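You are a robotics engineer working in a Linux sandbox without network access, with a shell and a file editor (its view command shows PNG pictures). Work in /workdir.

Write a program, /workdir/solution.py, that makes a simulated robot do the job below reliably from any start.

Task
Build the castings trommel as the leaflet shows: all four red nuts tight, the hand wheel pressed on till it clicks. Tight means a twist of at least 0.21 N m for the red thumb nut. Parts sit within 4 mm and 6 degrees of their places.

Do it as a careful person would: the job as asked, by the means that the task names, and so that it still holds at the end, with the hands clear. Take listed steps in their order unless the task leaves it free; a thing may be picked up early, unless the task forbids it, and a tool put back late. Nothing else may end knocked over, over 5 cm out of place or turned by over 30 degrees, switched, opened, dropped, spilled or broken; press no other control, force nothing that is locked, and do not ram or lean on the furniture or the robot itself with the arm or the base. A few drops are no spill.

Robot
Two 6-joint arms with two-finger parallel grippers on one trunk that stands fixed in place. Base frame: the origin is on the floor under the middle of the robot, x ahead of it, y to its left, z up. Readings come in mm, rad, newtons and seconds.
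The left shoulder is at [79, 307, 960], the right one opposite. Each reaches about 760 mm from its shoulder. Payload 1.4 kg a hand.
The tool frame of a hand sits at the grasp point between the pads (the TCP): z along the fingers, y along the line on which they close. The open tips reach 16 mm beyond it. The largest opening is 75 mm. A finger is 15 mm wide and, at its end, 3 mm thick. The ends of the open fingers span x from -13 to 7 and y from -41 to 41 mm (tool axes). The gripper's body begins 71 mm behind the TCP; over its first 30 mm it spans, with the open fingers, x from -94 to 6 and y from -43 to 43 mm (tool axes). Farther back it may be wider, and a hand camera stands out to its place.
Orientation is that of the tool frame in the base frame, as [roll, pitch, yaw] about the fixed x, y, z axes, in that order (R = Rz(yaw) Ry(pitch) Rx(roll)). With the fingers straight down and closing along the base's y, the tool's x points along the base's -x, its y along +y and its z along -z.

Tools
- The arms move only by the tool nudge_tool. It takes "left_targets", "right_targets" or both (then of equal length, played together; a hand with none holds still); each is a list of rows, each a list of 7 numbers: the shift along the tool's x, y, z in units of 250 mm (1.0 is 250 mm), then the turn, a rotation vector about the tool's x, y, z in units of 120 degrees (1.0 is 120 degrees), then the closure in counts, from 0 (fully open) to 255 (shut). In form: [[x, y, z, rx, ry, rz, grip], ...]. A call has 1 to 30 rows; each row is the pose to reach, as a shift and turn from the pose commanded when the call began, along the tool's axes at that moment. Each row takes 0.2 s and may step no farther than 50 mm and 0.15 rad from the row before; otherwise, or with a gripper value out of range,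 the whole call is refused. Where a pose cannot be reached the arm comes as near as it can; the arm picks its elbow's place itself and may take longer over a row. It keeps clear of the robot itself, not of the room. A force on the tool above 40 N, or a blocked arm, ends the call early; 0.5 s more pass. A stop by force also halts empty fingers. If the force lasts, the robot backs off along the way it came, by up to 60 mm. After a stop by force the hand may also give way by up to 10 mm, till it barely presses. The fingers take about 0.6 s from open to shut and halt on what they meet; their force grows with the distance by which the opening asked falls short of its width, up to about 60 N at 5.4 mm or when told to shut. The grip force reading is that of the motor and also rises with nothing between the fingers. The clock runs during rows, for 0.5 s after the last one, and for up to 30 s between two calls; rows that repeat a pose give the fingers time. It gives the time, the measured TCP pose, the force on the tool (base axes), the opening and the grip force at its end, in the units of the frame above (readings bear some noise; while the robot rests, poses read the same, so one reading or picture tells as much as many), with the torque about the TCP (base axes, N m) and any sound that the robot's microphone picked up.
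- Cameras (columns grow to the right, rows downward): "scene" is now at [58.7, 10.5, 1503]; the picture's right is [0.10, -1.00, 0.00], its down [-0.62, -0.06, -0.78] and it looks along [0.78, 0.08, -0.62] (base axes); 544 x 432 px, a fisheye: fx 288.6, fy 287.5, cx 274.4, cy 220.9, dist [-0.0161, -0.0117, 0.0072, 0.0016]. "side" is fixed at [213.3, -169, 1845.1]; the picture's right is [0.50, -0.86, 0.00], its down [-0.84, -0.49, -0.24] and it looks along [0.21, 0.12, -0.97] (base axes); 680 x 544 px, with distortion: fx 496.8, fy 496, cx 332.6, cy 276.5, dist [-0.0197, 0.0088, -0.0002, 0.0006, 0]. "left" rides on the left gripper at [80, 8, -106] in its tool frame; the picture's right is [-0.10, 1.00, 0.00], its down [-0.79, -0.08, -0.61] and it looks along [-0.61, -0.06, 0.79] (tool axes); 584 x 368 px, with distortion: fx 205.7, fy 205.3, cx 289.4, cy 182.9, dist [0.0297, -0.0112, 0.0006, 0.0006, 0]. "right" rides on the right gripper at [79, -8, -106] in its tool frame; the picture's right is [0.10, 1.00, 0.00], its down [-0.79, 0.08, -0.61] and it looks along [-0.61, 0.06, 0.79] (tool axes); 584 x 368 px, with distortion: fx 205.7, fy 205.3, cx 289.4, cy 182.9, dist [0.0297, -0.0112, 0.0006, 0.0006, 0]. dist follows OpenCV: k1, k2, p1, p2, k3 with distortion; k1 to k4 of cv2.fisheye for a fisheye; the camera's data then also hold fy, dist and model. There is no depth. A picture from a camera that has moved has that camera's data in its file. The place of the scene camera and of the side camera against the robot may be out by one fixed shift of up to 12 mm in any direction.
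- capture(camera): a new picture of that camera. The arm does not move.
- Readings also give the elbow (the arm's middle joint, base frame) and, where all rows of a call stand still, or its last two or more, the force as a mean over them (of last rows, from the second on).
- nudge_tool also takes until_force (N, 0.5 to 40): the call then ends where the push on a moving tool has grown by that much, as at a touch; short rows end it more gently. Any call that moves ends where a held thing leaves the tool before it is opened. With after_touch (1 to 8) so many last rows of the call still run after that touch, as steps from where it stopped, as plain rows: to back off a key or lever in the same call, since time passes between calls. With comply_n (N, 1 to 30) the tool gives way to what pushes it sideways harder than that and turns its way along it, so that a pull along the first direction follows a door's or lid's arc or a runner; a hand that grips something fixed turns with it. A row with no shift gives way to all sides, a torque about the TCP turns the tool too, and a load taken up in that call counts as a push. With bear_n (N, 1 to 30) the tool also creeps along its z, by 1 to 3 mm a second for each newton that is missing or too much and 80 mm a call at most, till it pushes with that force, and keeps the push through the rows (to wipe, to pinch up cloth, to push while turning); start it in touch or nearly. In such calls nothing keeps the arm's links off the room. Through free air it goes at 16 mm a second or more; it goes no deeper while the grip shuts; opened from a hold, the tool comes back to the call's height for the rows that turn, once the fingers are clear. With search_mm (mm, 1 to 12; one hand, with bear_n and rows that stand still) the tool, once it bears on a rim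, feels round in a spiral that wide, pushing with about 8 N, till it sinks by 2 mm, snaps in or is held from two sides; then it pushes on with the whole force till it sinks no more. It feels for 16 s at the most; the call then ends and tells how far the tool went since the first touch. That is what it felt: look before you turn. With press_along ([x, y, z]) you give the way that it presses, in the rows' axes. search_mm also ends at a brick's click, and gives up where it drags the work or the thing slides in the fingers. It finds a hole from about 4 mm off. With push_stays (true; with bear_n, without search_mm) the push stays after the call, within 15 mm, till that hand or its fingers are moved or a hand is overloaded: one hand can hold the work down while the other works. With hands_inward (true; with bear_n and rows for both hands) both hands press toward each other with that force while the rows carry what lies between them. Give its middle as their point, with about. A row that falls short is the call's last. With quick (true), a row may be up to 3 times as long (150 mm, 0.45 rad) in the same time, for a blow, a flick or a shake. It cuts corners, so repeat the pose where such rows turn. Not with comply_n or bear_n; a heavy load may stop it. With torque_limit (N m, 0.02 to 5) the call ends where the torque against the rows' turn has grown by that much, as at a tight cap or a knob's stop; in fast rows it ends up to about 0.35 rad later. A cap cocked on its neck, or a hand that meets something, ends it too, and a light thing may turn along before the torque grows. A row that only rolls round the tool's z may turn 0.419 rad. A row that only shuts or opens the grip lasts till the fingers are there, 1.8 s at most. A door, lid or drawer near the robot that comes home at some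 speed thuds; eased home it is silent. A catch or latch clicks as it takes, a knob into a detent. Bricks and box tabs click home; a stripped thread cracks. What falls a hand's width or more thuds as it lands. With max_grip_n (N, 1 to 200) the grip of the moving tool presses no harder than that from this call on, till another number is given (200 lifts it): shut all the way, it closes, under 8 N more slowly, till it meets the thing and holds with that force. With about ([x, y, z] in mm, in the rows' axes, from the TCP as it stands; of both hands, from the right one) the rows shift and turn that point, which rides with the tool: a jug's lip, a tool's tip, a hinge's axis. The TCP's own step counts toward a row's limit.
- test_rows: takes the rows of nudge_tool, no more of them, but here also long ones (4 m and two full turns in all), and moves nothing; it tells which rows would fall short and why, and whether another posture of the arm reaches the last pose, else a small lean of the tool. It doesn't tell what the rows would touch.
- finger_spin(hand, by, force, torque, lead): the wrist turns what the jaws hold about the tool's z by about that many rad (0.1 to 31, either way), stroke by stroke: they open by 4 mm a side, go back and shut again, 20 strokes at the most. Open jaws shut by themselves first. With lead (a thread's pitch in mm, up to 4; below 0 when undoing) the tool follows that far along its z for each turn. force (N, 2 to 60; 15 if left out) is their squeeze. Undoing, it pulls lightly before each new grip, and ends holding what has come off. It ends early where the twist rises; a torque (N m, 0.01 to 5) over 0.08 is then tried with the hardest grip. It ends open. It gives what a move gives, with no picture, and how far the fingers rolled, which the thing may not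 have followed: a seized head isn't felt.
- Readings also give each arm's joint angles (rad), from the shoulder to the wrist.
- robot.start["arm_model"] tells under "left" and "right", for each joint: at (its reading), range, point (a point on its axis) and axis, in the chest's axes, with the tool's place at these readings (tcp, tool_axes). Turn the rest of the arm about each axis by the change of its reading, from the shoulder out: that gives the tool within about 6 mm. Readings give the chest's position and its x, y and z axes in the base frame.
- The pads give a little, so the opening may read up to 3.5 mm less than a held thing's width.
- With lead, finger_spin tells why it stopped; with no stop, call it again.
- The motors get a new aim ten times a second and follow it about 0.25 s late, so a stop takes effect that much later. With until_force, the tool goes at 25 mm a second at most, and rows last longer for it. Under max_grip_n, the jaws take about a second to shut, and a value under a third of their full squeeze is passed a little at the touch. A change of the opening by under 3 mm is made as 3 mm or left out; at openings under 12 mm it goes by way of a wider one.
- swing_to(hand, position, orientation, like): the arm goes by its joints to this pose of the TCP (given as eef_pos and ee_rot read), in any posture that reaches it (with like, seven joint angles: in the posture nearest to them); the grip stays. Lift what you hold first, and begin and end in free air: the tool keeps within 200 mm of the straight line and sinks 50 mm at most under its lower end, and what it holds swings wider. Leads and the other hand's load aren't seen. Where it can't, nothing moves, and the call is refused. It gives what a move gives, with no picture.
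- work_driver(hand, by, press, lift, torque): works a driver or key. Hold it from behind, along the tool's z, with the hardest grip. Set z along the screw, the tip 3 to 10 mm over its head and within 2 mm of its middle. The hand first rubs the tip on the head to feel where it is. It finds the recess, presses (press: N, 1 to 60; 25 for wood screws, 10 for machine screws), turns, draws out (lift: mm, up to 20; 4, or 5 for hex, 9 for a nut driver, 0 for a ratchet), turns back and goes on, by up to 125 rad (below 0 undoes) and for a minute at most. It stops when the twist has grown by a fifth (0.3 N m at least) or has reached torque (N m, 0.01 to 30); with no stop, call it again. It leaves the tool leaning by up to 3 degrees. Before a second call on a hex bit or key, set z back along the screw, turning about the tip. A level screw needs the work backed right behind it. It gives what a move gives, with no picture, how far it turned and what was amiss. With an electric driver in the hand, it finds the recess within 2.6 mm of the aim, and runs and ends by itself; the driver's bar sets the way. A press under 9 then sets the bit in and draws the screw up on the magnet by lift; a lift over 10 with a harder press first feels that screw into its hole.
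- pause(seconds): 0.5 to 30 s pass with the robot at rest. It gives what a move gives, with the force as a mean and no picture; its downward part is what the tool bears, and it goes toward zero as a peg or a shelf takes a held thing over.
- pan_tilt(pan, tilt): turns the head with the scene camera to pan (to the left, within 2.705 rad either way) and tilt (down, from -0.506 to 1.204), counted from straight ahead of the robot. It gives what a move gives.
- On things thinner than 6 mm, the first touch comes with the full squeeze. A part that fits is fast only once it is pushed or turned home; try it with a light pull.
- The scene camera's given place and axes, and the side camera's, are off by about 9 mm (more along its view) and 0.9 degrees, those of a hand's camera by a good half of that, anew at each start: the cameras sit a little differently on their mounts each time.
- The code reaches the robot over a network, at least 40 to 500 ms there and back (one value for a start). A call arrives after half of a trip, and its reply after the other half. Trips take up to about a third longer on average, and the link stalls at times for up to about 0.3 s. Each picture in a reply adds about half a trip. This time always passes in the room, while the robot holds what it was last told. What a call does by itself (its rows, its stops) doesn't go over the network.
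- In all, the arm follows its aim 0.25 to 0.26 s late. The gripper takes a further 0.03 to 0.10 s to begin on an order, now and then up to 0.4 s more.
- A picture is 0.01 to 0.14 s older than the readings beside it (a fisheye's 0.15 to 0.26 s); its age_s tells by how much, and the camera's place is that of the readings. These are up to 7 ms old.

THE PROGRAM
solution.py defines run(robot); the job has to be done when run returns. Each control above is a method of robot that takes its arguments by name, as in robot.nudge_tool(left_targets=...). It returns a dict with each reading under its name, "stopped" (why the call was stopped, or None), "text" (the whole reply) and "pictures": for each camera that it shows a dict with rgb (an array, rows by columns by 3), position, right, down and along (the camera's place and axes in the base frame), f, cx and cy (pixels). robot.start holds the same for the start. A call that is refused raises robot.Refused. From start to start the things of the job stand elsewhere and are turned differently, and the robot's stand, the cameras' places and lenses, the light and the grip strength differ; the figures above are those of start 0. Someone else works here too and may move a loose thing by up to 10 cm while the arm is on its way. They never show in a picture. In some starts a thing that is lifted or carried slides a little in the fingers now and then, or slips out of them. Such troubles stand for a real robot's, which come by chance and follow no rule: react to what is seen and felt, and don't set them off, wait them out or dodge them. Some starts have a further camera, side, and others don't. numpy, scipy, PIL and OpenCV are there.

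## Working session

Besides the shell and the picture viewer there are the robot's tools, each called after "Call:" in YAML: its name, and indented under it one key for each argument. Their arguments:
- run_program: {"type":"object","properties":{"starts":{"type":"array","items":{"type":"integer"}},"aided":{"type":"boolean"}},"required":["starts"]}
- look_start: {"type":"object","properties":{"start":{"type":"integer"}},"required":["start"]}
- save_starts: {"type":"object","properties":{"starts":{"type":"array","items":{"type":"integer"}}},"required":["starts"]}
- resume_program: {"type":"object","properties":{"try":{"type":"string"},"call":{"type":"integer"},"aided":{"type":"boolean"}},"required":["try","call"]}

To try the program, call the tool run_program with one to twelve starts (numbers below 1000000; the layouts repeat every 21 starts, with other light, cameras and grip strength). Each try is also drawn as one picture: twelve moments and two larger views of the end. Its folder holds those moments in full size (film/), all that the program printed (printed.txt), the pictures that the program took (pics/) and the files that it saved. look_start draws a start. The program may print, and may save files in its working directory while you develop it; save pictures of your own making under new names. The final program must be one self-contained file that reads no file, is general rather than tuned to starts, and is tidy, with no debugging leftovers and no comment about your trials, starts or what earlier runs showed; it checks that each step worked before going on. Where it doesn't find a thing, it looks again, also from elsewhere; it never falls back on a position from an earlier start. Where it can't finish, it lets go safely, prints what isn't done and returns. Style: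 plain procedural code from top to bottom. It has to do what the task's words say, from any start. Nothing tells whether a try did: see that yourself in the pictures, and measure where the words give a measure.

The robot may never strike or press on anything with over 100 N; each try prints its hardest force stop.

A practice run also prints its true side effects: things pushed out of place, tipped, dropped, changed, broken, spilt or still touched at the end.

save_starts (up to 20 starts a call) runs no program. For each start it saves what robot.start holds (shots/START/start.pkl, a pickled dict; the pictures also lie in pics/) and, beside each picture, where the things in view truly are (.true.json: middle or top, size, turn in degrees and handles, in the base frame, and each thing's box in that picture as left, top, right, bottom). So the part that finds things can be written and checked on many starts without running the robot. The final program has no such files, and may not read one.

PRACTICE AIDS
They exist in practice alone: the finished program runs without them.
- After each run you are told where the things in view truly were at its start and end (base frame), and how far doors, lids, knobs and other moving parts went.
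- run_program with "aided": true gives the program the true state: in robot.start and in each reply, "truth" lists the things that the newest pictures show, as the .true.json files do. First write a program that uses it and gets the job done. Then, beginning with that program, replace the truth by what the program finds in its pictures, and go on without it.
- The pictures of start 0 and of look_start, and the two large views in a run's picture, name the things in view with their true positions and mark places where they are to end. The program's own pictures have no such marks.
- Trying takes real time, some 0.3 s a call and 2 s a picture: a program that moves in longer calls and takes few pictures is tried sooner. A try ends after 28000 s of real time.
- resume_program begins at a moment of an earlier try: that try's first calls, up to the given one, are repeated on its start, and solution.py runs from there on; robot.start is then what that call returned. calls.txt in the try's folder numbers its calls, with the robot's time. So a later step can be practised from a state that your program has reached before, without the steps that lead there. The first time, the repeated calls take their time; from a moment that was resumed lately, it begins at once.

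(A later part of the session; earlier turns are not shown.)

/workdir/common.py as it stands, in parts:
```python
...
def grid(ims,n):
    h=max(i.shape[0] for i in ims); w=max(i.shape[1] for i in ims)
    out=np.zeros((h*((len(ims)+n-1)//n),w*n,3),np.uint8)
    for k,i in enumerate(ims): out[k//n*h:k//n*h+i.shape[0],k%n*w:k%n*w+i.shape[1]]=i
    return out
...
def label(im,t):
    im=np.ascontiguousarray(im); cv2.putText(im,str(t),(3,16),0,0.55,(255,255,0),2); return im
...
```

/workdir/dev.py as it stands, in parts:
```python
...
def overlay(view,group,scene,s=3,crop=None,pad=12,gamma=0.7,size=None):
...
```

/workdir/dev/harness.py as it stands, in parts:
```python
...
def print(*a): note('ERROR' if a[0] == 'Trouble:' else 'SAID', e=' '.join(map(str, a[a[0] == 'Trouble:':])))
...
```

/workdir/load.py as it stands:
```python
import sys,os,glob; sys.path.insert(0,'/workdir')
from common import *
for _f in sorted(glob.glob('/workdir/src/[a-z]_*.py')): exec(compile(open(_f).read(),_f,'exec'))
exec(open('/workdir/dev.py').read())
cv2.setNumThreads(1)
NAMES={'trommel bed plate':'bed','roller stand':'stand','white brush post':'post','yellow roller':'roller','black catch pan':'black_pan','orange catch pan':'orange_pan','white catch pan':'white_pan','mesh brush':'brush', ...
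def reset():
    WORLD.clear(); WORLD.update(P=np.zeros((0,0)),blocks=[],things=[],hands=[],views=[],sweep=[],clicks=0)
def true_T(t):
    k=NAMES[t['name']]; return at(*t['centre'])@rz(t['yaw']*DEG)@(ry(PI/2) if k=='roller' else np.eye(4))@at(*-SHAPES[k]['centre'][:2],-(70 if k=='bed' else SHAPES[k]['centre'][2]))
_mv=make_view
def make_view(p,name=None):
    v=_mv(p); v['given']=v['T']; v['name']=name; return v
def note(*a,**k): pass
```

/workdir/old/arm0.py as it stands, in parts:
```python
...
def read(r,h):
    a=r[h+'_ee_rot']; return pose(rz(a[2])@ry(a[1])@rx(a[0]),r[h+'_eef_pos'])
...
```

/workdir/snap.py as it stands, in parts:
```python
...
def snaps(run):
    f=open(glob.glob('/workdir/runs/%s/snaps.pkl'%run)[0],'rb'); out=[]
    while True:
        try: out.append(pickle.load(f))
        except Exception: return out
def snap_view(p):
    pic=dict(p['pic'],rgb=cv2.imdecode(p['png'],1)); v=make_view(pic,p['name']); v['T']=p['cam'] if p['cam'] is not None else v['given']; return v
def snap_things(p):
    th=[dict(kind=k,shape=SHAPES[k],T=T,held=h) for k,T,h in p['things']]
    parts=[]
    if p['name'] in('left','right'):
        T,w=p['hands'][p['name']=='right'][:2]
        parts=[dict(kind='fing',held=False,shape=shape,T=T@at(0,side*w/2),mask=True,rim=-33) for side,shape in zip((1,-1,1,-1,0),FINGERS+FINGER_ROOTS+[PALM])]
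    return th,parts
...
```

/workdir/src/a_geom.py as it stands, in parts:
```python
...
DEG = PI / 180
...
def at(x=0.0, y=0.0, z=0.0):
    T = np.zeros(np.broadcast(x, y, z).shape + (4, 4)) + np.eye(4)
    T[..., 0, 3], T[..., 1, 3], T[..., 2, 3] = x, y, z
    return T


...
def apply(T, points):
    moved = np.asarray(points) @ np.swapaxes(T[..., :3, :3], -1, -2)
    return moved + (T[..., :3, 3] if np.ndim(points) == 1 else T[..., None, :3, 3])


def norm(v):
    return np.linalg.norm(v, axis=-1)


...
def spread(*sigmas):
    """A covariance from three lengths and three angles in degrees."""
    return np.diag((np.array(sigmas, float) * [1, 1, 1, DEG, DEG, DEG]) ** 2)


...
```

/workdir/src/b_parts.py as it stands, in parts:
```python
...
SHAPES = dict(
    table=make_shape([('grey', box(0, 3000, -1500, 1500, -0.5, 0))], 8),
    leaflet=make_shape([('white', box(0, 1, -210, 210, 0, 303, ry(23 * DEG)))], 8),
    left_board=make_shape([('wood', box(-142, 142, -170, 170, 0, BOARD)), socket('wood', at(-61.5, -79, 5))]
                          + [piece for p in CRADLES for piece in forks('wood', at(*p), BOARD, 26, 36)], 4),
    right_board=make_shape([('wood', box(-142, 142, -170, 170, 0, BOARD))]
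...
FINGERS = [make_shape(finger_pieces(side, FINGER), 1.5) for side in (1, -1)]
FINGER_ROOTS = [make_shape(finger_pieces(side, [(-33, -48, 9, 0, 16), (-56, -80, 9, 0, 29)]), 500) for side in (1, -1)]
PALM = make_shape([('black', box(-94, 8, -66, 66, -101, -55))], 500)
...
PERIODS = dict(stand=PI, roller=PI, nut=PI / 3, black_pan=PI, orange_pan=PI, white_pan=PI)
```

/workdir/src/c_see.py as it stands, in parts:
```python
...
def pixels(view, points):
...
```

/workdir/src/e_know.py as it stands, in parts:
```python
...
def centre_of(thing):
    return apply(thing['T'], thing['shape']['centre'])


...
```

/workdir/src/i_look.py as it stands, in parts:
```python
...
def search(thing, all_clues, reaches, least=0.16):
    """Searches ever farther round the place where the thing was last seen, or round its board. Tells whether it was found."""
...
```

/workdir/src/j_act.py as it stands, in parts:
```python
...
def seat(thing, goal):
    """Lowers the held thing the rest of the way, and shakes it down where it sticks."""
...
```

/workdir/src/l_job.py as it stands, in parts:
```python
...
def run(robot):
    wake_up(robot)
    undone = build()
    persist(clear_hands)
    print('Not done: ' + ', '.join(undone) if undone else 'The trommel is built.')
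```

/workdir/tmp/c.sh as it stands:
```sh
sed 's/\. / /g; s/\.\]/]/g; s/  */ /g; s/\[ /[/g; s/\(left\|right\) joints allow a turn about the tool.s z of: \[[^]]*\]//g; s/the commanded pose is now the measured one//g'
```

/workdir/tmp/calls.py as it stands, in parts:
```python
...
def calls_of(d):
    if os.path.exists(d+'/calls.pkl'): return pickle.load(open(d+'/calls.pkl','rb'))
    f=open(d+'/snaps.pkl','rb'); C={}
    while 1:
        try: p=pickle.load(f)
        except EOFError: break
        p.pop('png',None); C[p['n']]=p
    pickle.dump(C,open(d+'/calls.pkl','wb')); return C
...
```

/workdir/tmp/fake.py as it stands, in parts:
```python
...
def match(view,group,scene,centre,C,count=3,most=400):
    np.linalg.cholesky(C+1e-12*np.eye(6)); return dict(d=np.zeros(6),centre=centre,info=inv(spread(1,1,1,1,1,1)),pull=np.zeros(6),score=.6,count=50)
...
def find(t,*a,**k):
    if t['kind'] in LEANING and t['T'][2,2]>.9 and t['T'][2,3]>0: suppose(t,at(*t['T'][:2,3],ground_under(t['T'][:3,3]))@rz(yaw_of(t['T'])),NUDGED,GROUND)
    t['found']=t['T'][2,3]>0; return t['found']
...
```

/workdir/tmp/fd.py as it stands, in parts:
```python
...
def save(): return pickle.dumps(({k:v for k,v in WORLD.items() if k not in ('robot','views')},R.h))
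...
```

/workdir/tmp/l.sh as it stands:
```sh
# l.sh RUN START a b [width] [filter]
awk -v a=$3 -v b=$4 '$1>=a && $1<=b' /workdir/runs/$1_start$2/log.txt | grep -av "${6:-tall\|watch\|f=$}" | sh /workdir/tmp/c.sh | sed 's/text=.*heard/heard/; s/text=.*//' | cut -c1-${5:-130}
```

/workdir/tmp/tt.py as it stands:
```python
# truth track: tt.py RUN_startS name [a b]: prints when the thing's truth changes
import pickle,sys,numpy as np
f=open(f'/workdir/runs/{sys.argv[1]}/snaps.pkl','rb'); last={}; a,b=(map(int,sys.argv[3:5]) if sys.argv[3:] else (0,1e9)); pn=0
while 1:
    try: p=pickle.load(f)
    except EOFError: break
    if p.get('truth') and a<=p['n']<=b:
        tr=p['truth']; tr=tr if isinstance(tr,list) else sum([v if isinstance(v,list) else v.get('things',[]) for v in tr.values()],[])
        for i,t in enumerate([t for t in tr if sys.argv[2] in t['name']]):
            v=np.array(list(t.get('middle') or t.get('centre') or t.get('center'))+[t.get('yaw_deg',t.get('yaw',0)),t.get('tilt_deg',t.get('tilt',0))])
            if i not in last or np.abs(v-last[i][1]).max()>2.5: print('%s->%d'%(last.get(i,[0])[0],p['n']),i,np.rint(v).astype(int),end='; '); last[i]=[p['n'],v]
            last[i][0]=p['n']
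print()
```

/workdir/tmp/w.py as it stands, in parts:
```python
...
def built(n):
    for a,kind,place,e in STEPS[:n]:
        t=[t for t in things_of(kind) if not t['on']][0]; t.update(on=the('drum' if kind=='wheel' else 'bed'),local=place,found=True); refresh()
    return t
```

```bash
cd /workdir && export OMP_NUM_THREADS=1 OPENBLAS_NUM_THREADS=1; sh tmp/l.sh 015 1088 800 835 | cut -c1-110; grep -a " found " runs/015_start1088/log.txt | cut -c1-200; cat snap.py | head -30
```

```text
 800 1820 hover off=[-2.5 -2.9 3.3] attempt=0
 800 1820 .pic c=left f=bed:0.55(1.3)
 801 1824 peck off=[-2.6 -0.7 -5.8]
 802 1825 down off=[-1.5 -0.9 0.9]
 805 1829 misfit hopper found=True shift=[-1.8 -0.8 1.1] turn=0.53
 805 1829 .pic c=left f=bed:0.60(0.9) hoppe:0.55(1.3)
 805 1829 == hopper True real=3240 cpu=119
 805 1829 plan wheel hand=right cost=0.15 k=12 spot=False
 808 1838 ERROR e=the wheel is not where it was
 808 1838 .pic c=right f=right:0.62(0.8) wheel:0.28(10.1)
 814 1846 .pic c=scene f=bed:0.51(1.4) left_:0.52(6.6) right:0.48(1.2)
 815 1846 .pic c=scene f=bed:0.51(1.2)
 817 1850 .pic c=right f=right:0.66(1.6) bed:0.63(2.2)
 819 1853 plan wheel hand=right cost=0.16 k=12 spot=False
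 819 1853 .pic c=right f=right:0.78(1.3)
 821 1857 ERROR e=the wheel is not where it was
 821 1857 .pic c=right f=right:0.53(0.6) wheel:0.24(7.4)
 827 1866 .pic c=scene f=bed:0.50(0.9) left_:0.51(5.3) right:0.50(2.8)
 828 1866 .pic c=scene f=bed:0.51(0.7)
 830 1870 .pic c=right f=right:0.68(1.2) bed:0.61(0.8)
 832 1873 plan wheel hand=right cost=0.17 k=12 spot=False
 832 1873 .pic c=right f=right:0.73(0.8)
 834 1877 ERROR e=the wheel is not where it was
 834 1877 .pic c=right f=right:0.55(0.7) wheel:0.24(13.5)
  23    45 found r=tab lea31 bed22 lef18 rig15 dru38 ora31 bla38 whe46 bru30 rol rol rol rol nut43 nut46 nut47 nut42 pos pos whi28 hop29 sta26 sta27 marks=[ 224.4   13.    -0.5  423.    68.5  167.4  4
  82   177 found r=tab lea31 bed25 lef19 rig17 dru36 ora31 bla41 whe43 bru31 rol rol rol rol nut40 nut47 nut44 nut46 pos pos whi28 hop33 sta27 sta25 marks=[ 223.9   16.3   -0.6  411.5   39.8  -87.7  4
# usage: python3 snap.py RUN n1 n2 ... [--k kind,kind] [--s scale] [--full] [--raw]
exec(open('/workdir/load.py').read())
def snaps(run):
    f=open(glob.glob('/workdir/runs/%s/snaps.pkl'%run)[0],'rb'); out=[]
    while True:
        try: out.append(pickle.load(f))
        except Exception: return out
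def snap_view(p):
    pic=dict(p['pic'],rgb=cv2.imdecode(p['png'],1)); v=make_view(pic,p['name']); v['T']=p['cam'] if p['cam'] is not None else v['given']; return v
def snap_things(p):
    th=[dict(kind=k,shape=SHAPES[k],T=T,held=h) for k,T,h in p['things']]
    parts=[]
    if p['name'] in('left','right'):
        T,w=p['hands'][p['name']=='right'][:2]
        parts=[dict(kind='fing',held=False,shape=shape,T=T@at(0,side*w/2),mask=True,rim=-33) for side,shape in zip((1,-1,1,-1,0),FINGERS+FINGER_ROOTS+[PALM])]
    return th,parts
if __name__=='__main__':
    import argparse
    a=argparse.ArgumentParser(); a.add_argument('run'); a.add_argument('n',type=int,nargs='+'); a.add_argument('--k',default=''); a.add_argument('--s',type=float,default=2); a.add_argument('--crop',default='142,40,442,300'); a.add_argument('--full',action='store_true'); a.add_argument('--raw',action='store_true'); a.add_argument('--cols',type=int,default=2); a.add_argument('--o',default='tmp/v.png')
    a=a.parse_args(); S={p['n']:p for p in snaps(a.run) if 'png' in p}; ims=[]
    for n in a.n:
        p=S[n]; v=snap_view(p); th,parts=snap_things(p)
        g=[t for t in th+parts[:2] if (t['kind'] in a.k.split(',') if a.k else t['kind'] not in('table','leaflet'))]
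        crop=(0,0,*v['rgb'].shape[1::-1]) if a.full else tuple(map(int,a.crop.split(',')))
        if a.raw: g=[dict(th[0],T=at(0,0,-9000),shape=SHAPES['nut'])]
        ims.append(label(overlay(v,g,th+parts,a.s,crop),n))
    save(a.o,grid(ims,a.cols))
```

```bash
cd /workdir && export OMP_NUM_THREADS=1 OPENBLAS_NUM_THREADS=1; python3 snap.py 015_start1076 562 568 577 579 582 584 --k nut --s 2 --cols 3 --crop 172,60,412,260 --o tmp/v.png; python3 snap.py 015_start1088 808 821 834 --k wheel --s 2 --cols 3 --crop 172,60,412,260 --o tmp/v2.png
```

```text
Traceback (most recent call last):
  File "/workdir/snap.py", line 26, in <module>
    ims.append(label(overlay(v,g,th+parts,a.s,crop),n))
                     ~~~~~~~^^^^^^^^^^^^^^^^^^^^^^^
  File "<string>", line 4, in overlay
ValueError: need at least one array to concatenate
```

View /workdir/tmp/v.png

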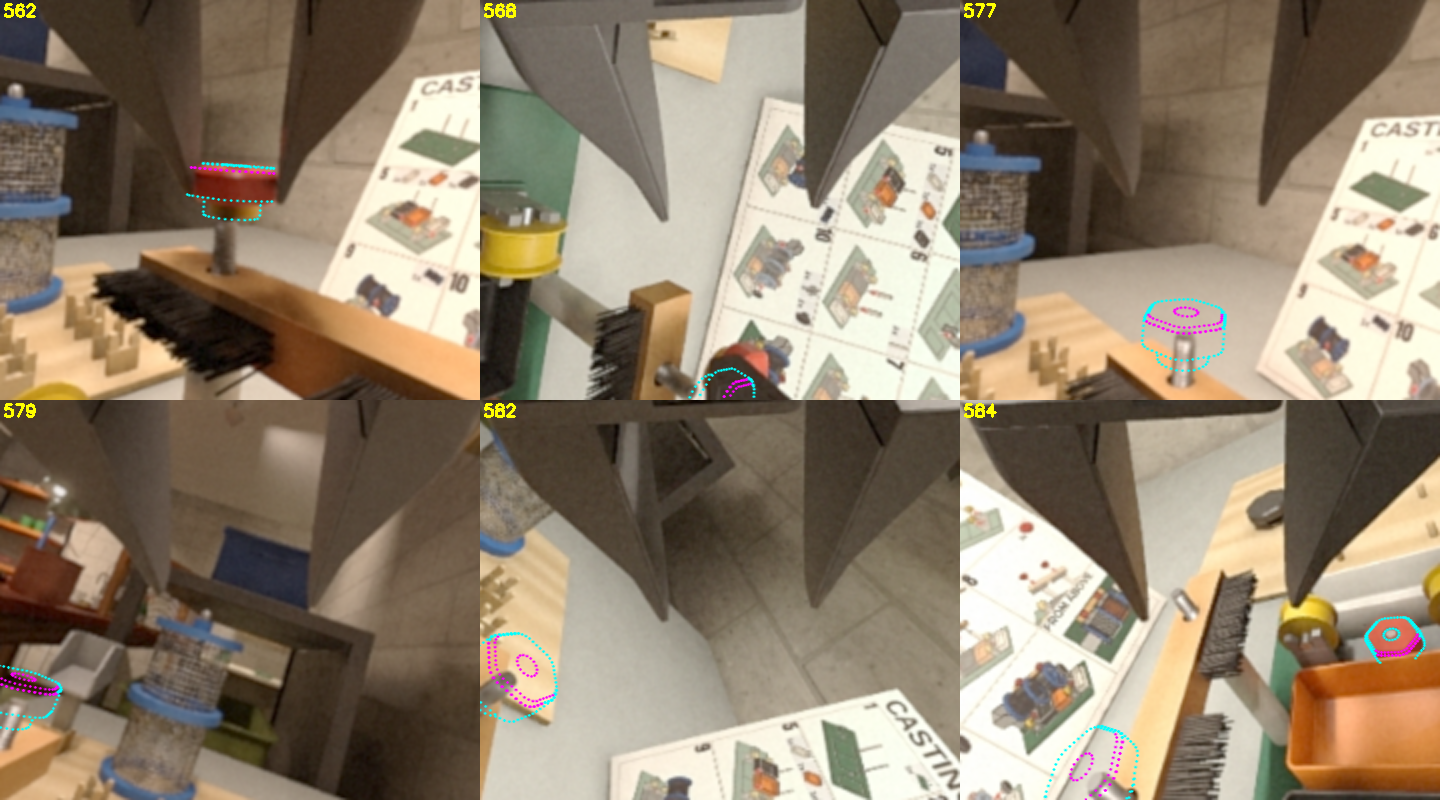

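View /workdir/tmp/v2.png

```text
The path /workdir/tmp/v2.png does not exist. Please provide a valid path.
```

```bash
cd /workdir && export OMP_NUM_THREADS=1 OPENBLAS_NUM_THREADS=1; cat > tmp/es.py <<'EOF'
# entry statistics: es.py KIND ENTRY RUN...
import re,glob,sys
K,E=sys.argv[1],float(sys.argv[2])
for d in sum([sorted(glob.glob('/workdir/runs/%s*'%r)) for r in sys.argv[3:]],[]):
    on=False;s='';out=[]
    for l in open(d+'/log.txt'):
        m=re.search(r'(\d+) +\d+ plan (\w+) hand=(\w)\w+ cost=\S+ k=(\d+)',l)
        if m:
            if on and 'p' in s: out.append(s)
            on=K in m[2]; s=m[1]+':'
        if on:
            m=re.search(r'(peck|rub|down|shaken) off=\[(.*)\]',l)
            if m: v=[float(x) for x in m[2].split()]; s+='%s%.1f'%(m[1][0],v[2]+E*(m[1] in('peck','rub')))
            m=re.search(r'misfit.*shift=\[(.*)\] turn=(.*)',l)
            if m: s+=' M%.1f/%.0f'%(float(m[1].split()[2]),float(m[2]))
            if 'ERROR' in l: s+=' ERR'
    if on and 'p' in s: out.append(s)
    print(d[-4:],' | '.join(out))
EOF
python3 tmp/es.py nut 9 014 015; sed -i 's/^        if a.raw: g=/        if a.raw or not g: g=/' snap.py;  python3 snap.py 015_start1076 604 606 611 --k nut --s 2 --cols 3 --crop 172,60,412,260 --o tmp/v1.png; python3 snap.py 015_start1088 808 821 834 --k wheel --s 2 --cols 3 --crop 172,100,412,300 --o tmp/v2.png; python3 -c "
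import cv2,numpy as np; cv2.imwrite('tmp/v.png',np.vstack([cv2.imread('tmp/v1.png'),cv2.imread('tmp/v2.png')]))"
```

```text
1050 107:p1.6d0.3 M1.0/1 | 162:p-0.6d0.0 M-13.9/6 M-15.2/7 ERR | 225:p8.0r8.3p2.6d0.2 M0.5/0
1053 57:p2.5d0.5 M1.5/0 | 136:p8.7r9.0p3.3d0.1 M1.2/0 | 667:p8.7r1.2d1.4 M1.9/0 | 718:p-0.4d0.3 M1.1/1
1054 111:p6.1r1.4d0.2 M1.3/1 | 201:p1.5d0.5 M0.4/1 | 468:p0.6d1.1 M1.0/1 | 530:p7.2r7.9p0.0d0.7 M0.9/0
1056 140:p9.4r1.1d1.2 M1.8/0 | 224:p8.1r1.2d-0.4 M0.8/0
1057 162:p9.1r1.3d0.5 M1.2/0 | 255:p0.4d0.9 M0.8/1 | 529:p8.8r8.7p3.2d-0.6 M1.0/0 | 599:p0.4d0.4 M0.3/0
1060 160:p8.7r0.1d1.2 M0.9/0 | 258:p8.5r2.8d0.3 M0.5/0 | 548:p9.3r1.9d1.0 M1.6/0 | 605:p9.2r9.9p0.7d0.9 M0.9/0
1061 102:p1.9d-0.4 M0.6/1 | 186:p3.2d-0.7 M0.1/0 | 463:p0.6d1.7s0.1 M0.2/0 | 528:p0.4d1.4 M1.1/0
1063 144:p4.7d0.2 M1.1/1 | 202:p3.4d0.1 M0.8/0 | 578:p9.0r2.0d1.5s0.0 M1.9/1 | 630:p1.0d1.1 M1.2/0
1065 162:p4.3d0.5 M1.1/0 | 260:p11.5r12.1p11.4r11.5p14.3r14.0p14.4r13.9p13.8r13.2p16.9r14.3p13.5r13.9p14.0r14.4p13.9r13.8p14.3r14.0p19.1r14.9 ERR ERR ERR ERR ERR ERR
1068 143:p9.0r4.7d0.2 M0.6/1 | 225:p0.5d0.4 M1.1/0 | 540:p23.0r24.9 ERR | 573:p18.9r20.0p19.4r19.7p18.6r19.5p18.4r19.0p15.1r18.4p12.7r18.1p11.4r13.0p10.5r11.4p10.3r10.4p10.4r10.2p10.0r10.0 ERR | 692:p5.8r3.8d-0.3 M-4.7/5 ERR
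1069 123:p2.6d-0.1 M0.8/0 | 206:p1.7d1.1 M1.4/0 | 463:p0.5d1.4 M1.8/0 | 509:p0.0d0.5 M1.2/0
1070 109:p5.1r0.7d1.0 M0.6/1 | 275:p0.9d1.3 M1.5/0 | 534:p0.2d0.9 M2.1/0 | 578:p10.0r9.3p1.2d1.5s1.0 M1.3/0
1072 168:p1.4d0.1 M0.4/1 | 252:p0.6d1.0 M1.5/0 | 595:p1.3d1.3 M1.7/0 | 650:p8.1r0.0d0.5 M0.5/1
1073 107:p8.8r4.1d0.6 M1.2/1 | 189:p8.5r1.3d0.7 M1.5/1 | 619:p0.8d0.7 M1.5/0 | 675:p-0.2d0.8 M1.0/0
1076 106:p0.1d0.5 M1.3/0 | 221:p0.3d0.4 M1.4/1 | 551:p6.0r5.3p4.8d6.0s4.9s4.0s2.4 ERR | 596:p4.9d0.1 M2.6/5 M0.7/3 ERR ERR ERR | 710:p4.8d5.5s4.5s3.5s2.6 ERR | 747:p0.3d1.0 M1.1/0
1077 160:p0.3d0.9 M1.8/1 | 251:p2.9d0.6 M1.1/0 | 558:p0.2d0.9 M0.8/1 | 618:p0.8d0.6 M1.1/1
1079 154:p0.6d0.5 M1.4/0 | 237:p1.8d-0.3 M0.1/0
1080 181:p0.7d1.1 M1.2/1 | 264:p8.8r1.1d0.2 M1.2/0 | 635:p-0.2d0.4 M1.3/0 | 717:p0.9d0.7 M0.9/1
1083 62:p4.0d0.1 M0.7/1 | 143:p0.9d0.8 M1.0/0 | 436:p0.5d0.7 M1.5/1 | 489:p-0.4d0.1 M0.3/0
1085 195:p2.2d0.3 M1.6/1
1086 165:p1.3d0.8 M1.1/1 | 248:p10.6r10.3p10.3r10.3p12.7r12.6p12.2r12.5p11.9r12.1p12.3r12.0p14.7r14.6p7.8r8.0p7.7r7.9p10.5r10.5p7.6r7.3 ERR | 334:p9.0r4.8d0.3 M1.1/0 | 654:p1.2d1.3 M1.7/1 | 710:p1.5d1.6s0.7 M1.3/0
1087 160:p8.4r0.3d1.4 M1.5/1 | 263:p3.5d0.2 M1.2/1 | 567:p2.8d1.1 M1.3/0 | 621:p0.5d1.9s0.1 M1.0/1
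1088 117:p0.5d0.8 M1.1/0 | 200:p8.2r0.7d0.6 M1.1/1 | 650:p8.4r9.2p2.1d1.1 M1.4/0 | 713:p8.2r1.2d1.0 M1.2/1
1089 167:p3.8d0.5 M1.4/1 | 252:p0.0d0.1 M0.8/0 | 537:p0.6d0.3 M1.6/0 | 609:p8.1r8.2p0.5d1.0 M1.2/1
```

View /workdir/tmp/v.png

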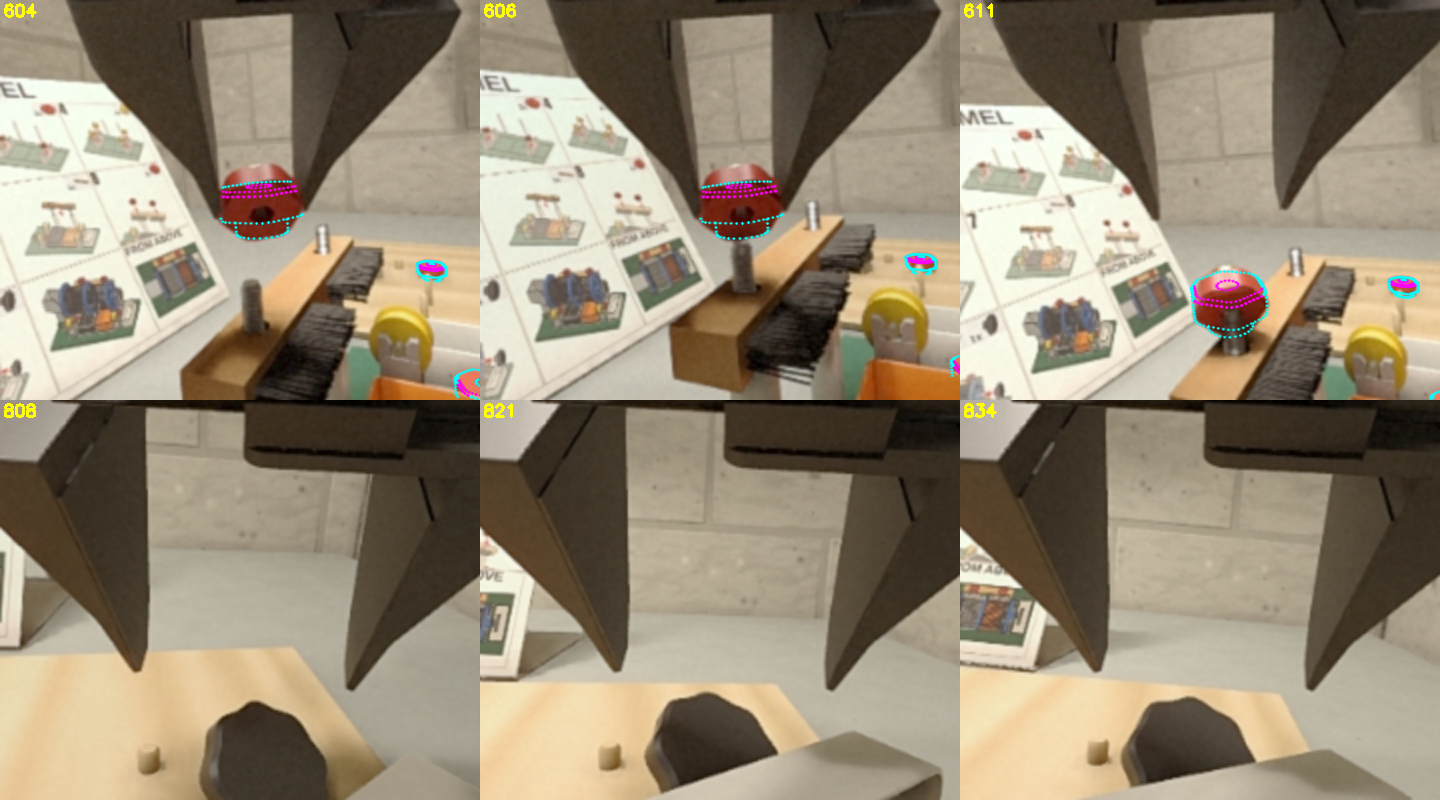

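```bash
cd /workdir && export OMP_NUM_THREADS=1 OPENBLAS_NUM_THREADS=1; sh tmp/l.sh 015 1076 710 735 | cut -c1-100; sh tmp/l.sh 015 1086 248 290 | cut -c1-100; cat > zoom.py <<'EOF'
# zoom.py RUN_startS:n:kind[:half] ... -> tmp/v.png : crops centred on the (held or nearest) thing, with overlays of it and the bed
exec(open('/workdir/snap.py').read().split("if __name__")[0])
ims=[]; cache={}
for a in sys.argv[1:]:
    run,n,kind,*h=a.split(':'); h=int(h[0]) if h else 50; run=run.replace('_','_start')
    if run not in cache: cache={run:{p['n']:p for p in snaps(run) if 'png' in p}}
    p=cache[run][int(n)]; v=snap_view(p); th,parts=snap_things(p); ks=kind.split(',')
    c=[t for t in th if t['kind']==ks[0]]
    if c: t=min(c,key=lambda t:(not t['held'],norm(centre_of(t)-v['T'][:3,3]))); u,w=pixels(v,centre_of(t)[None])[0]
    else: t=dict(th[0],T=at(0,0,-9000),shape=SHAPES['nut']); u,w=pixels(v,np.array([[float(x) for x in ks[:3]]]))[0]
    H,W=v['rgb'].shape[:2]
    if p['name']!='scene': u,w=W-1-u,H-1-w
    u=int(np.clip(u,h,W-h)); w=int(np.clip(w,h,H-h))
    ims.append(label(cv2.resize(overlay(v,[t]+[x for x in th if x['kind'] in ks[1:]],th+parts,170/h,(u-h,w-h,u+h,w+h)),(340,340)),n))
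save('/workdir/tmp/v.png',grid(ims,4))
EOF
python3 zoom.py 015_1076:562:nut,bed 015_1076:568:nut,bed 015_1076:560:nut,bed:180 015_1076:568:nut,bed:180
```

```text
 710 1588 plan nut hand=right cost=3.69 k=21 spot=False
 710 1588 .pic c=right f=right:0.68(0.6) bed:0.54(0.9)
 712 1592 .pic c=right f=right:0.54(2.0) bed:0.72(1.6) nut:0.49(4.1)
 713 1595 hang by=[-0.8 2.6 0.9] turn=0.24
 714 1598 at grasp miss=[-0.8 -0.3 0.6]
 715 1599 shut width=28.50 due=29
 716 1601 lifted short=-0.23
 716 1601 route short=1.00 top=946.55
 718 1604 .pic c=right f=bed:0.65(0.8) nut:0.36(2.3)
 719 1607 hang by=[-2.1 -1.8 -5.7] turn=0.67
 720 1607 hover off=[2.3 -2 0.2] attempt=0
 720 1607 .pic c=right f=bed:0.69(0.6)
 721 1611 peck off=[-0.7 -0.8 -4.2]
 722 1612 down off=[1.4 1.4 5.5]
 723 1616 shaken off=[1 0.9 4.5]
 724 1621 !! nudge_tool stopped=None heard: thud | stops so far: 1, the hardest at 40 N
 724 1621 shaken off=[1.5 0.3 3.5]
 725 1626 shaken off=[1 -0.9 2.6]
 726 1628 !! nudge_tool stopped=None heard: thud | stops so far: 1, the hardest at 40 N
 728 1630 .pic c=right f=bed:0.77(0.8) nut:0.15(4.6)
 730 1635 .pic c=right f=bed:0.65(1.3) nut:0.22(5.9)
 733 1646 .pic c=left f=bed:0.63(0.8) nut:0.16(4.5)
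 735 1651 .pic c=left f=bed:0.83(0.6) nut:0.15(13.8)
 248 552 plan nut hand=right cost=0.37 k=5 spot=False
 251 561 .pic c=right f=right:0.55(1.2) bed:0.60(1.3) nut:0.45(3.5)
 252 564 hang by=[-0.4 0.2 -2 ] turn=1.05
 253 566 at grasp miss=[-1.8 -0.5 -1.7]
 254 567 shut width=28.80 due=27.60
 255 569 lifted short=-5.17
 255 569 route short=1.00 top=860.00
 257 574 .pic c=right f=bed:0.58(1.2) nut:0.35(3.0)
 258 577 hang by=[0.2 -0.6 1.4] turn=1.21
 259 577 hover off=[0.9 0.2 7.5] attempt=0
 259 577 .pic c=right f=bed:0.55(0.5)
 260 581 peck off=[-0.6 0.6 1.6]
 261 587 rub off=[-0.7 1.9 1.3]
 262 590 hang by=[-0 1.4 1.5] turn=1.11
 263 590 .pic c=right f=bed:0.55(0.4)
 265 595 hover off=[-0.4 -0.3 7.3] attempt=1
 265 595 .pic c=left f=bed:0.54(0.7) nut:0.31(3.0)
 266 599 peck off=[-0.6 -0.4 1.3]
 267 605 rub off=[-0.2 1 1.3]
 268 607 hang by=[-0.2 0.1 -2.1] turn=0.97
 269 607 .pic c=right f=bed:0.57(0.5)
 271 614 hover off=[0.6 0.7 5.8] attempt=2
 271 614 .pic c=left f=bed:0.49(2.2) nut:0.33(3.2)
 272 617 peck off=[-0.6 -0.6 3.7]
 273 624 rub off=[1.5 -1.8 3.6]
 274 626 hang by=[-0.4 -1.2 0.4] turn=1.22
 275 626 hover off=[1.2 -0.4 6.4] attempt=3
 275 626 .pic c=right f=bed:0.58(0.3)
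 276 630 peck off=[-0.1 2.8 3.2]
 277 636 rub off=[1.3 1.4 3.5]
 278 639 hang by=[0.8 0.5 0.7] turn=1.24
 279 639 hover off=[-0.6 0.2 6.2] attempt=4
 279 639 .pic c=right f=bed:0.56(0.2) nut:0.45(0.4)
 280 642 peck off=[-2.5 -0.1 2.9]
 281 649 rub off=[-1 1.3 3.1]
 282 651 hang by=[-0.8 1.1 -0.6] turn=1.17
 283 651 hover off=[-0.7 -0.8 5.3] attempt=5
 283 651 .pic c=right f=bed:0.57(0.5)
 284 655 peck off=[1.7 0.1 3.3]
 285 661 rub off=[0.1 3.3 3 ]
 286 664 hang by=[0.8 -0.1 -0.1] turn=1.32
 287 664 hover off=[0.6 2.1 8.6] attempt=6
 287 664 .pic c=right f=bed:0.56(0.6) nut:0.54(0.4)
 288 668 peck off=[-1.9 3.5 5.7]
 289 674 rub off=[-3.2 4.4 5.6]
 290 677 hang by=[-0.9 -0.3 1.8] turn=1.19
```

View /workdir/tmp/v.png

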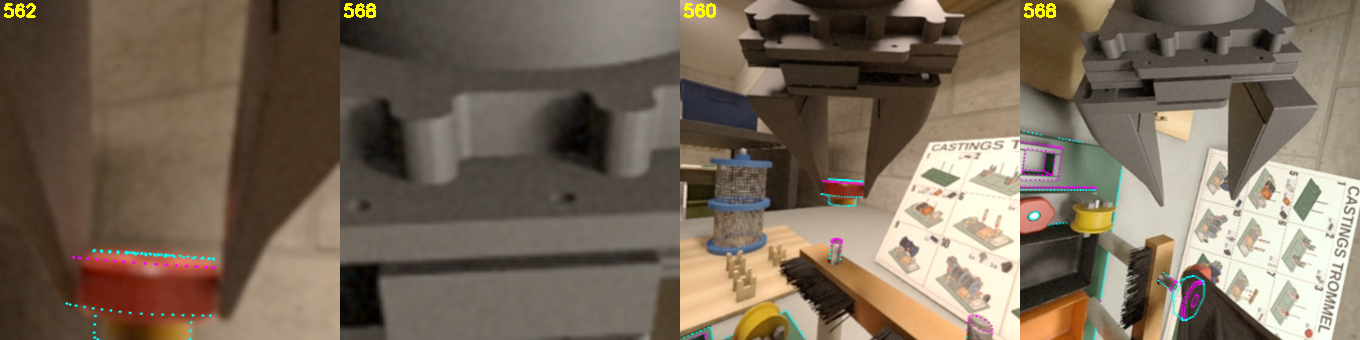

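```bash
cd /workdir && export OMP_NUM_THREADS=1 OPENBLAS_NUM_THREADS=1; sed -i "/if p\['name'\]!='scene': u,w=W-1-u,H-1-w/d" zoom.py; cat > tmp/t2.py <<'EOF'
exec(open('/workdir/snap.py').read().split("if __name__")[0])
np.set_printoptions(precision=1,suppress=True,linewidth=200)
for a in sys.argv[1:]:
    run,n=a.split(':'); p={p['n']:p for p in snaps(run.replace('_','_start')) if 'png' in p}[int(n)]
    v=snap_view(p); th,_=snap_things(p); parts=[dict(kind='fing',shape=shape,T=T@at(0,side*w/2),mask=True,rim=-33) for T,w,*_ in p['hands'] for side,shape in zip((1,-1,1,-1,0),FINGERS+FINGER_ROOTS+[PALM])]
    t=[t for t in th if t['held']][0]; bed=[t for t in th if t['kind']=='bed'][0]
    for s,r in((1.5,2),(5,3),(8,5),(5,15)):
        f=match(v,[t],th+parts,centre_of(t),spread(s,s,s,r,r,r)); print(a,s,r,'%.2f'%f['score'],f['d'][:3]@bed['T'][:3,:3],f['d'][3:]/DEG)
    print('cam in bed',apply(inv(bed['T']),v['T'][:3,3]),'thing',apply(inv(bed['T']),centre_of(t)),[np.r_[h[3][:3],h[3][6:16]/DEG,h[3][16:19],h[3][22:25]] for h in p['hands']][1])
EOF
python3 tmp/t2.py 015_1076:562 015_1076:568 015_1086:259 015_1086:265 015_1086:271; python3 zoom.py 015_1076:568:nut,bed 015_1076:554:nut 015_1076:720:nut,bed 015_1086:251:nut 015_1086:259:nut,bed 015_1086:265:nut,bed 015_1086:271:nut,bed 015_1086:287:nut,bed
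```

```text
015_1076:562 1.5 2 0.61 [ 0.5 -0.5  0. ] [ 0.  -0.1 -0.1]
015_1076:562 5 3 0.60 [ 2.6 -0.3  0.1] [ 0.   0.1 -0. ]
015_1076:562 8 5 0.59 [-0.3  0.8 -0. ] [-0.2 -0.3  0.5]
015_1076:562 5 15 0.61 [-0.1  1.   0. ] [ 0.1 -0.1 -7. ]
cam in bed [ 56.8  -7.1 160.7] thing [-44.3  77.1 150.6] [ 6.8 19.1 -0.9 -0.2  0.2  1.1  1.8 -0.7 -1.6  0.5  0.   0.4  0.3  0.1 -0.3 -0.5 -0.2 -0.1 -0. ]
015_1076:568 1.5 2 0.07 [-3.5  2.8  1.2] [-0.2 -0.1  0.2]
015_1076:568 5 3 0.72 [-9.2  6.6  0.2] [ 1.6 -1.7  0.1]
015_1076:568 8 5 0.19 [ 12.  -25.7 -11.2] [-0.4 -1.7 -0.9]
015_1076:568 5 15 0.71 [-8.8  7.4 -0.3] [ 1.9 -2.8  1.3]
cam in bed [-149.8  -53.   235.2] thing [-44.7  76.8 153.8] [ 6.8 19.1 -0.9 -0.2  0.2  1.1  1.8 -0.7 -1.6  0.5  0.   0.4  0.3  0.2 -0.3 -0.5 -0.2 -0.1 -0. ]
015_1086:259 1.5 2 0.39 [ 0.7 -0.3  1.1] [ 2.  -2.1  0.9]
015_1086:259 5 3 0.44 [ 2.3 -0.4  2.3] [ 2.8 -5.   0.3]
015_1086:259 8 5 0.46 [ 3.2 -0.2  3. ] [ 3.6 -8.5  1.1]
015_1086:259 5 15 0.46 [-2.  -0.5  0.5] [43.1 -2.3  2.5]
cam in bed [194.9   1.4 158.4] thing [85.8  0.  58. ] [-1.1 -5.3  3.2 -0.5  0.1  0.6 -2.6 -3.  -0.3  0.2  0.1  0.5  0.7 -0.4 -0.2 -0.7  0.2  0.1 -0.3]
015_1086:265 1.5 2 0.36 [ 0.3 -0.3 -0.1] [ 0.2 -0.4  0.3]
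015_1086:265 5 3 0.34 [ 0.3 -2.2  1. ] [-0.1 -0.8  0.6]
015_1086:265 8 5 0.33 [ 0.3 -4.5  2.5] [ 0.2 -1.5  0.5]
015_1086:265 5 15 0.40 [ 1.1  0.5 -0.6] [ 7.6 -3.5 25. ]
cam in bed [  94.7 -258.6  197.4] thing [84.6 -0.4 57.8] [-1.1 -5.4  3.2 -0.5  0.1  0.6 -2.6 -3.  -0.3  0.2  0.1  0.5  0.8 -0.4 -0.2 -0.7  0.3  0.2 -0.2]
015_1086:271 1.5 2 0.36 [0.2 0.5 0.4] [-1.2 -0.3  0. ]
015_1086:271 5 3 0.35 [-0.6  0.5  0.6] [-1.1 -1.3  0.3]
015_1086:271 8 5 0.32 [-10.6  -3.5   6.2] [-6.6 -1.  -0.3]
015_1086:271 5 15 0.43 [-2.1 -1.5  2.5] [-27.6  15.1  11.4]
cam in bed [-135.4  -75.7  151. ] thing [85.2  0.5 56.3] [-1.  -5.3  2.9 -0.6  0.1  0.6 -2.6 -3.  -0.4  0.2  0.1  0.5  0.8 -0.4 -0.2 -0.8  0.2 -0.1 -0.3]
```

View /workdir/tmp/v.png

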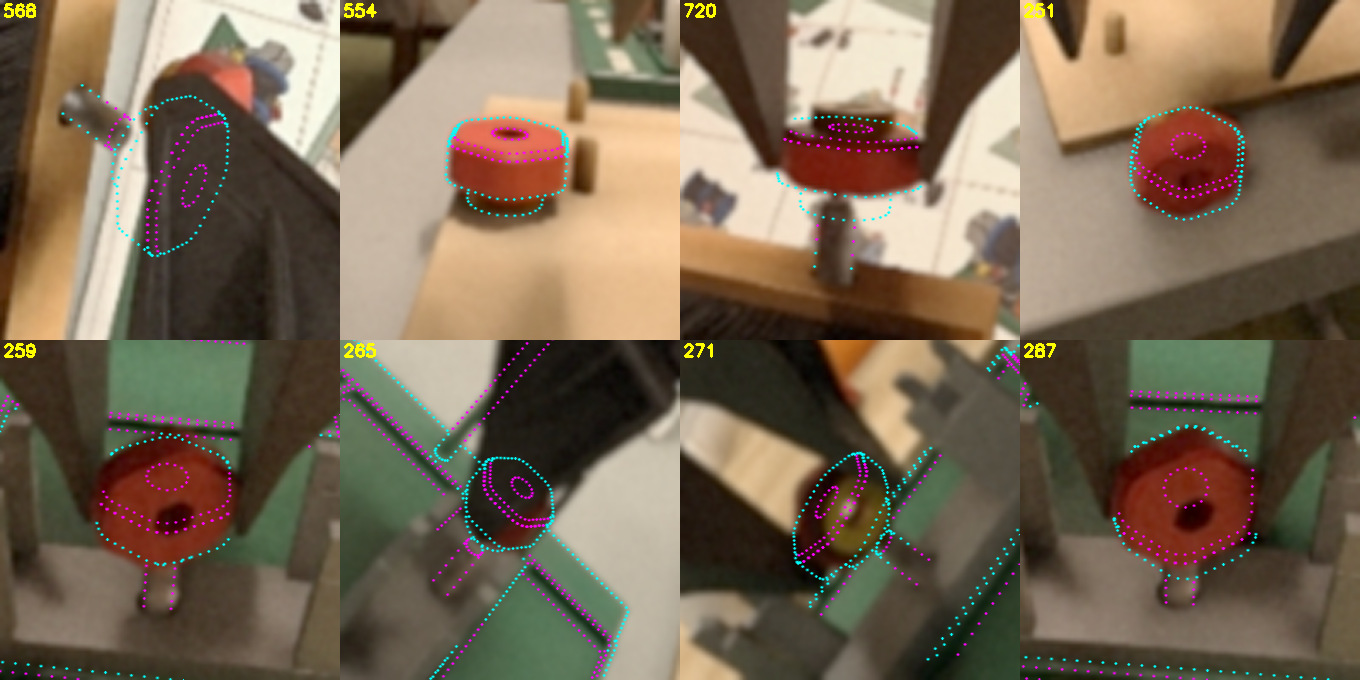

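```bash
cd /workdir && export OMP_NUM_THREADS=1 OPENBLAS_NUM_THREADS=1
cat > tmp/t3.py <<'EOF'
exec(open('/workdir/tmp/calls.py').read())
np.set_printoptions(precision=1,suppress=True,linewidth=200)
C=calls_of('/workdir/runs/'+sys.argv[1]); h=int(sys.argv[2]); a,b=map(int,sys.argv[3:5]); last=None
for n in sorted(C):
    p=C[n]
    if 'hands' in p and a<=n<=b:
        e=p['hands'][h][3]; T={k:T for k,T,_ in p['things']}
        v=np.r_[e[:3],e[5]/DEG,e[6:12]/DEG,[x for k in('bed','right_board' if h else 'left_board') if k in T for x in T[k][:2,3]]]
        if last is None or len(v)!=len(last) or np.abs(v-last).max()>0.9 or len(sys.argv)>5 and p['name']==('left','right')[h]: print(n,p['name'][0],v,' '.join('%s:%.2f(%.1f)'%f for f in p['fits'])); last=v
EOF
python3 tmp/t3.py 015_start1076 1 440 600 all | sh tmp/c.sh; python3 tmp/tt.py 015_start1076 bed 300 760;  python3 tmp/tt.py 015_start1076 post 0 560
```

```text
440 r [7 18.7 -0.8 -0.3 -0.2 0.2 0.9 2 -0.7 -1.6 417.2 148.4 454.5 -178.7] bed:0.58(1.5)
446 r [7.1 18.7 -0.7 -0.3 -0.2 0.2 0.9 1.9 -0.7 -1.6 417.6 148.2 454.5 -178.6] bed:0.50(2.6) orang:0.55(2.3)
449 r [7.1 18.9 -0.7 -0.3 -0.2 0.2 0.9 1.9 -0.7 -1.5 417.5 148.5 454.5 -178.4] right:0.59(0.4) bed:0.00(0.0) white:0.55(3.7)
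455 r [7 18.9 -0.8 -0.3 -0.2 0.2 0.9 1.9 -0.7 -1.5 417.2 148.7 454.4 -178.5] bed:0.49(1.2) white:0.61(2.8)
457 r [7 18.9 -0.8 -0.3 -0.2 0.2 0.9 1.9 -0.7 -1.5 417.2 148.7 454.4 -178.5] bed:0.56(0.1)
464 r [7 18.8 -0.8 -0.3 -0.2 0.2 0.9 1.9 -0.7 -1.5 417 148.8 454.4 -178.5] bed:0.53(1.2) white:0.54(1.4)
478 r [6.9 19 -0.7 -0.3 -0.2 0.2 0.9 1.9 -0.7 -1.6 416.8 149.1 454.4 -178.5] bed:0.33(0.7) post:0.55(0.3)
489 r [7 18.9 -0.8 -0.3 -0.2 0.2 0.9 1.9 -0.7 -1.6 416.6 148.9 454.4 -178.5] right:0.77(1.1) post:0.58(0.7)
501 r [7 18.9 -0.8 -0.3 -0.2 0.2 0.9 1.9 -0.7 -1.6 416.6 148.7 454.5 -178.5] right:0.62(2.1) bed:0.58(2.3)
503 r [6.9 18.9 -0.8 -0.3 -0.2 0.2 0.9 1.9 -0.7 -1.6 416.7 149 454.5 -178.5] right:0.69(1.2) bed:0.47(2.2)
505 r [6.9 18.9 -0.9 -0.3 -0.2 0.2 0.9 1.9 -0.7 -1.6 416.7 149 454.5 -178.5] right:0.77(0.9) post:0.56(0.9)
511 r [6.9 18.9 -0.9 -0.3 -0.2 0.2 0.9 1.9 -0.7 -1.6 416.7 149 454.5 -178.5] bed:0.72(0.6) post:0.55(1.3)
513 r [6.9 18.9 -0.9 -0.3 -0.2 0.2 0.9 1.9 -0.7 -1.6 416.6 149 454.5 -178.5] bed:0.68(0.3)
521 r [6.9 18.9 -0.7 -0.3 -0.2 0.2 1 1.9 -0.7 -1.6 416.9 149 454.5 -178.5] bed:0.50(1.5) post:0.64(3.0)
524 r [6.8 19.1 -0.8 -0.3 -0.2 0.2 1 1.9 -0.7 -1.6 416.7 149.3 454.5 -178.3] right:0.41(2.6) bed:0.54(1.2) brush:0.79(3.2)
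530 r [6.7 19.3 -0.7 -0.3 -0.2 0.2 1 1.8 -0.7 -1.6 416.7 149.3 454.6 -178.4] right:0.75(2.3) brush:0.64(1.8)
534 r [6.7 19.4 -0.7 -0.3 -0.2 0.2 1.1 1.8 -0.7 -1.6 416.7 149.3 454.6 -178.4] right:0.70(1.1) brush:0.67(1.4)
554 r [6.8 19.1 -1 -0.3 -0.2 0.1 1.1 1.8 -0.6 -1.6 416.8 149.4 454.8 -178.5] right:0.55(1.2) bed:0.42(1.0) nut:0.71(2.0)
560 r [6.8 19.1 -0.9 -0.3 -0.2 0.2 1.1 1.8 -0.7 -1.6 416.9 149.1 454.8 -178.5] bed:0.69(0.6) nut:0.67(2.7)
562 r [6.8 19.1 -0.9 -0.3 -0.2 0.2 1.1 1.8 -0.7 -1.6 416.8 149.2 454.8 -178.5] bed:0.58(0.9)
566 r [6.8 19.1 -0.9 -0.3 -0.2 0.2 1.1 1.8 -0.7 -1.6 416.8 149.2 454.8 -178.5] bed:0.56(0.4)
577 r [6.8 19.1 -0.9 -0.3 -0.2 0.2 1.1 1.8 -0.7 -1.6 417 149 454.8 -178.5] bed:0.58(1.9) nut:0.10(4.6)
579 r [6.8 19 -1 -0.3 -0.2 0.1 1.1 1.8 -0.7 -1.6 417.2 149.1 454.8 -178.5] bed:0.53(1.6) nut:0.29(4.8)
587 r [6.8 19 -1.3 -0.3 -0.2 0.1 1.1 1.8 -0.7 -1.6 417.1 148.9 454.8 -178.5] bed:0.47(0.7) nut:0.18(9.0)
0->302 0 [419 132 810 -90   0]; 
0->5 0 [460 -77 796 -90   0]; 0->5 1 [ 460 -127  796  -90    0]; 468->474 0 [494 178 946 -22   0]; 474->476 0 [493 180 927 -21   0]; 478->484 0 [494 177 801 -22   0]; 505->511 1 [495  87 951  -2   0]; 511->513 1 [494  90 929  -1   1]; 515->521 1 [495  87 801   1   0]; 
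```

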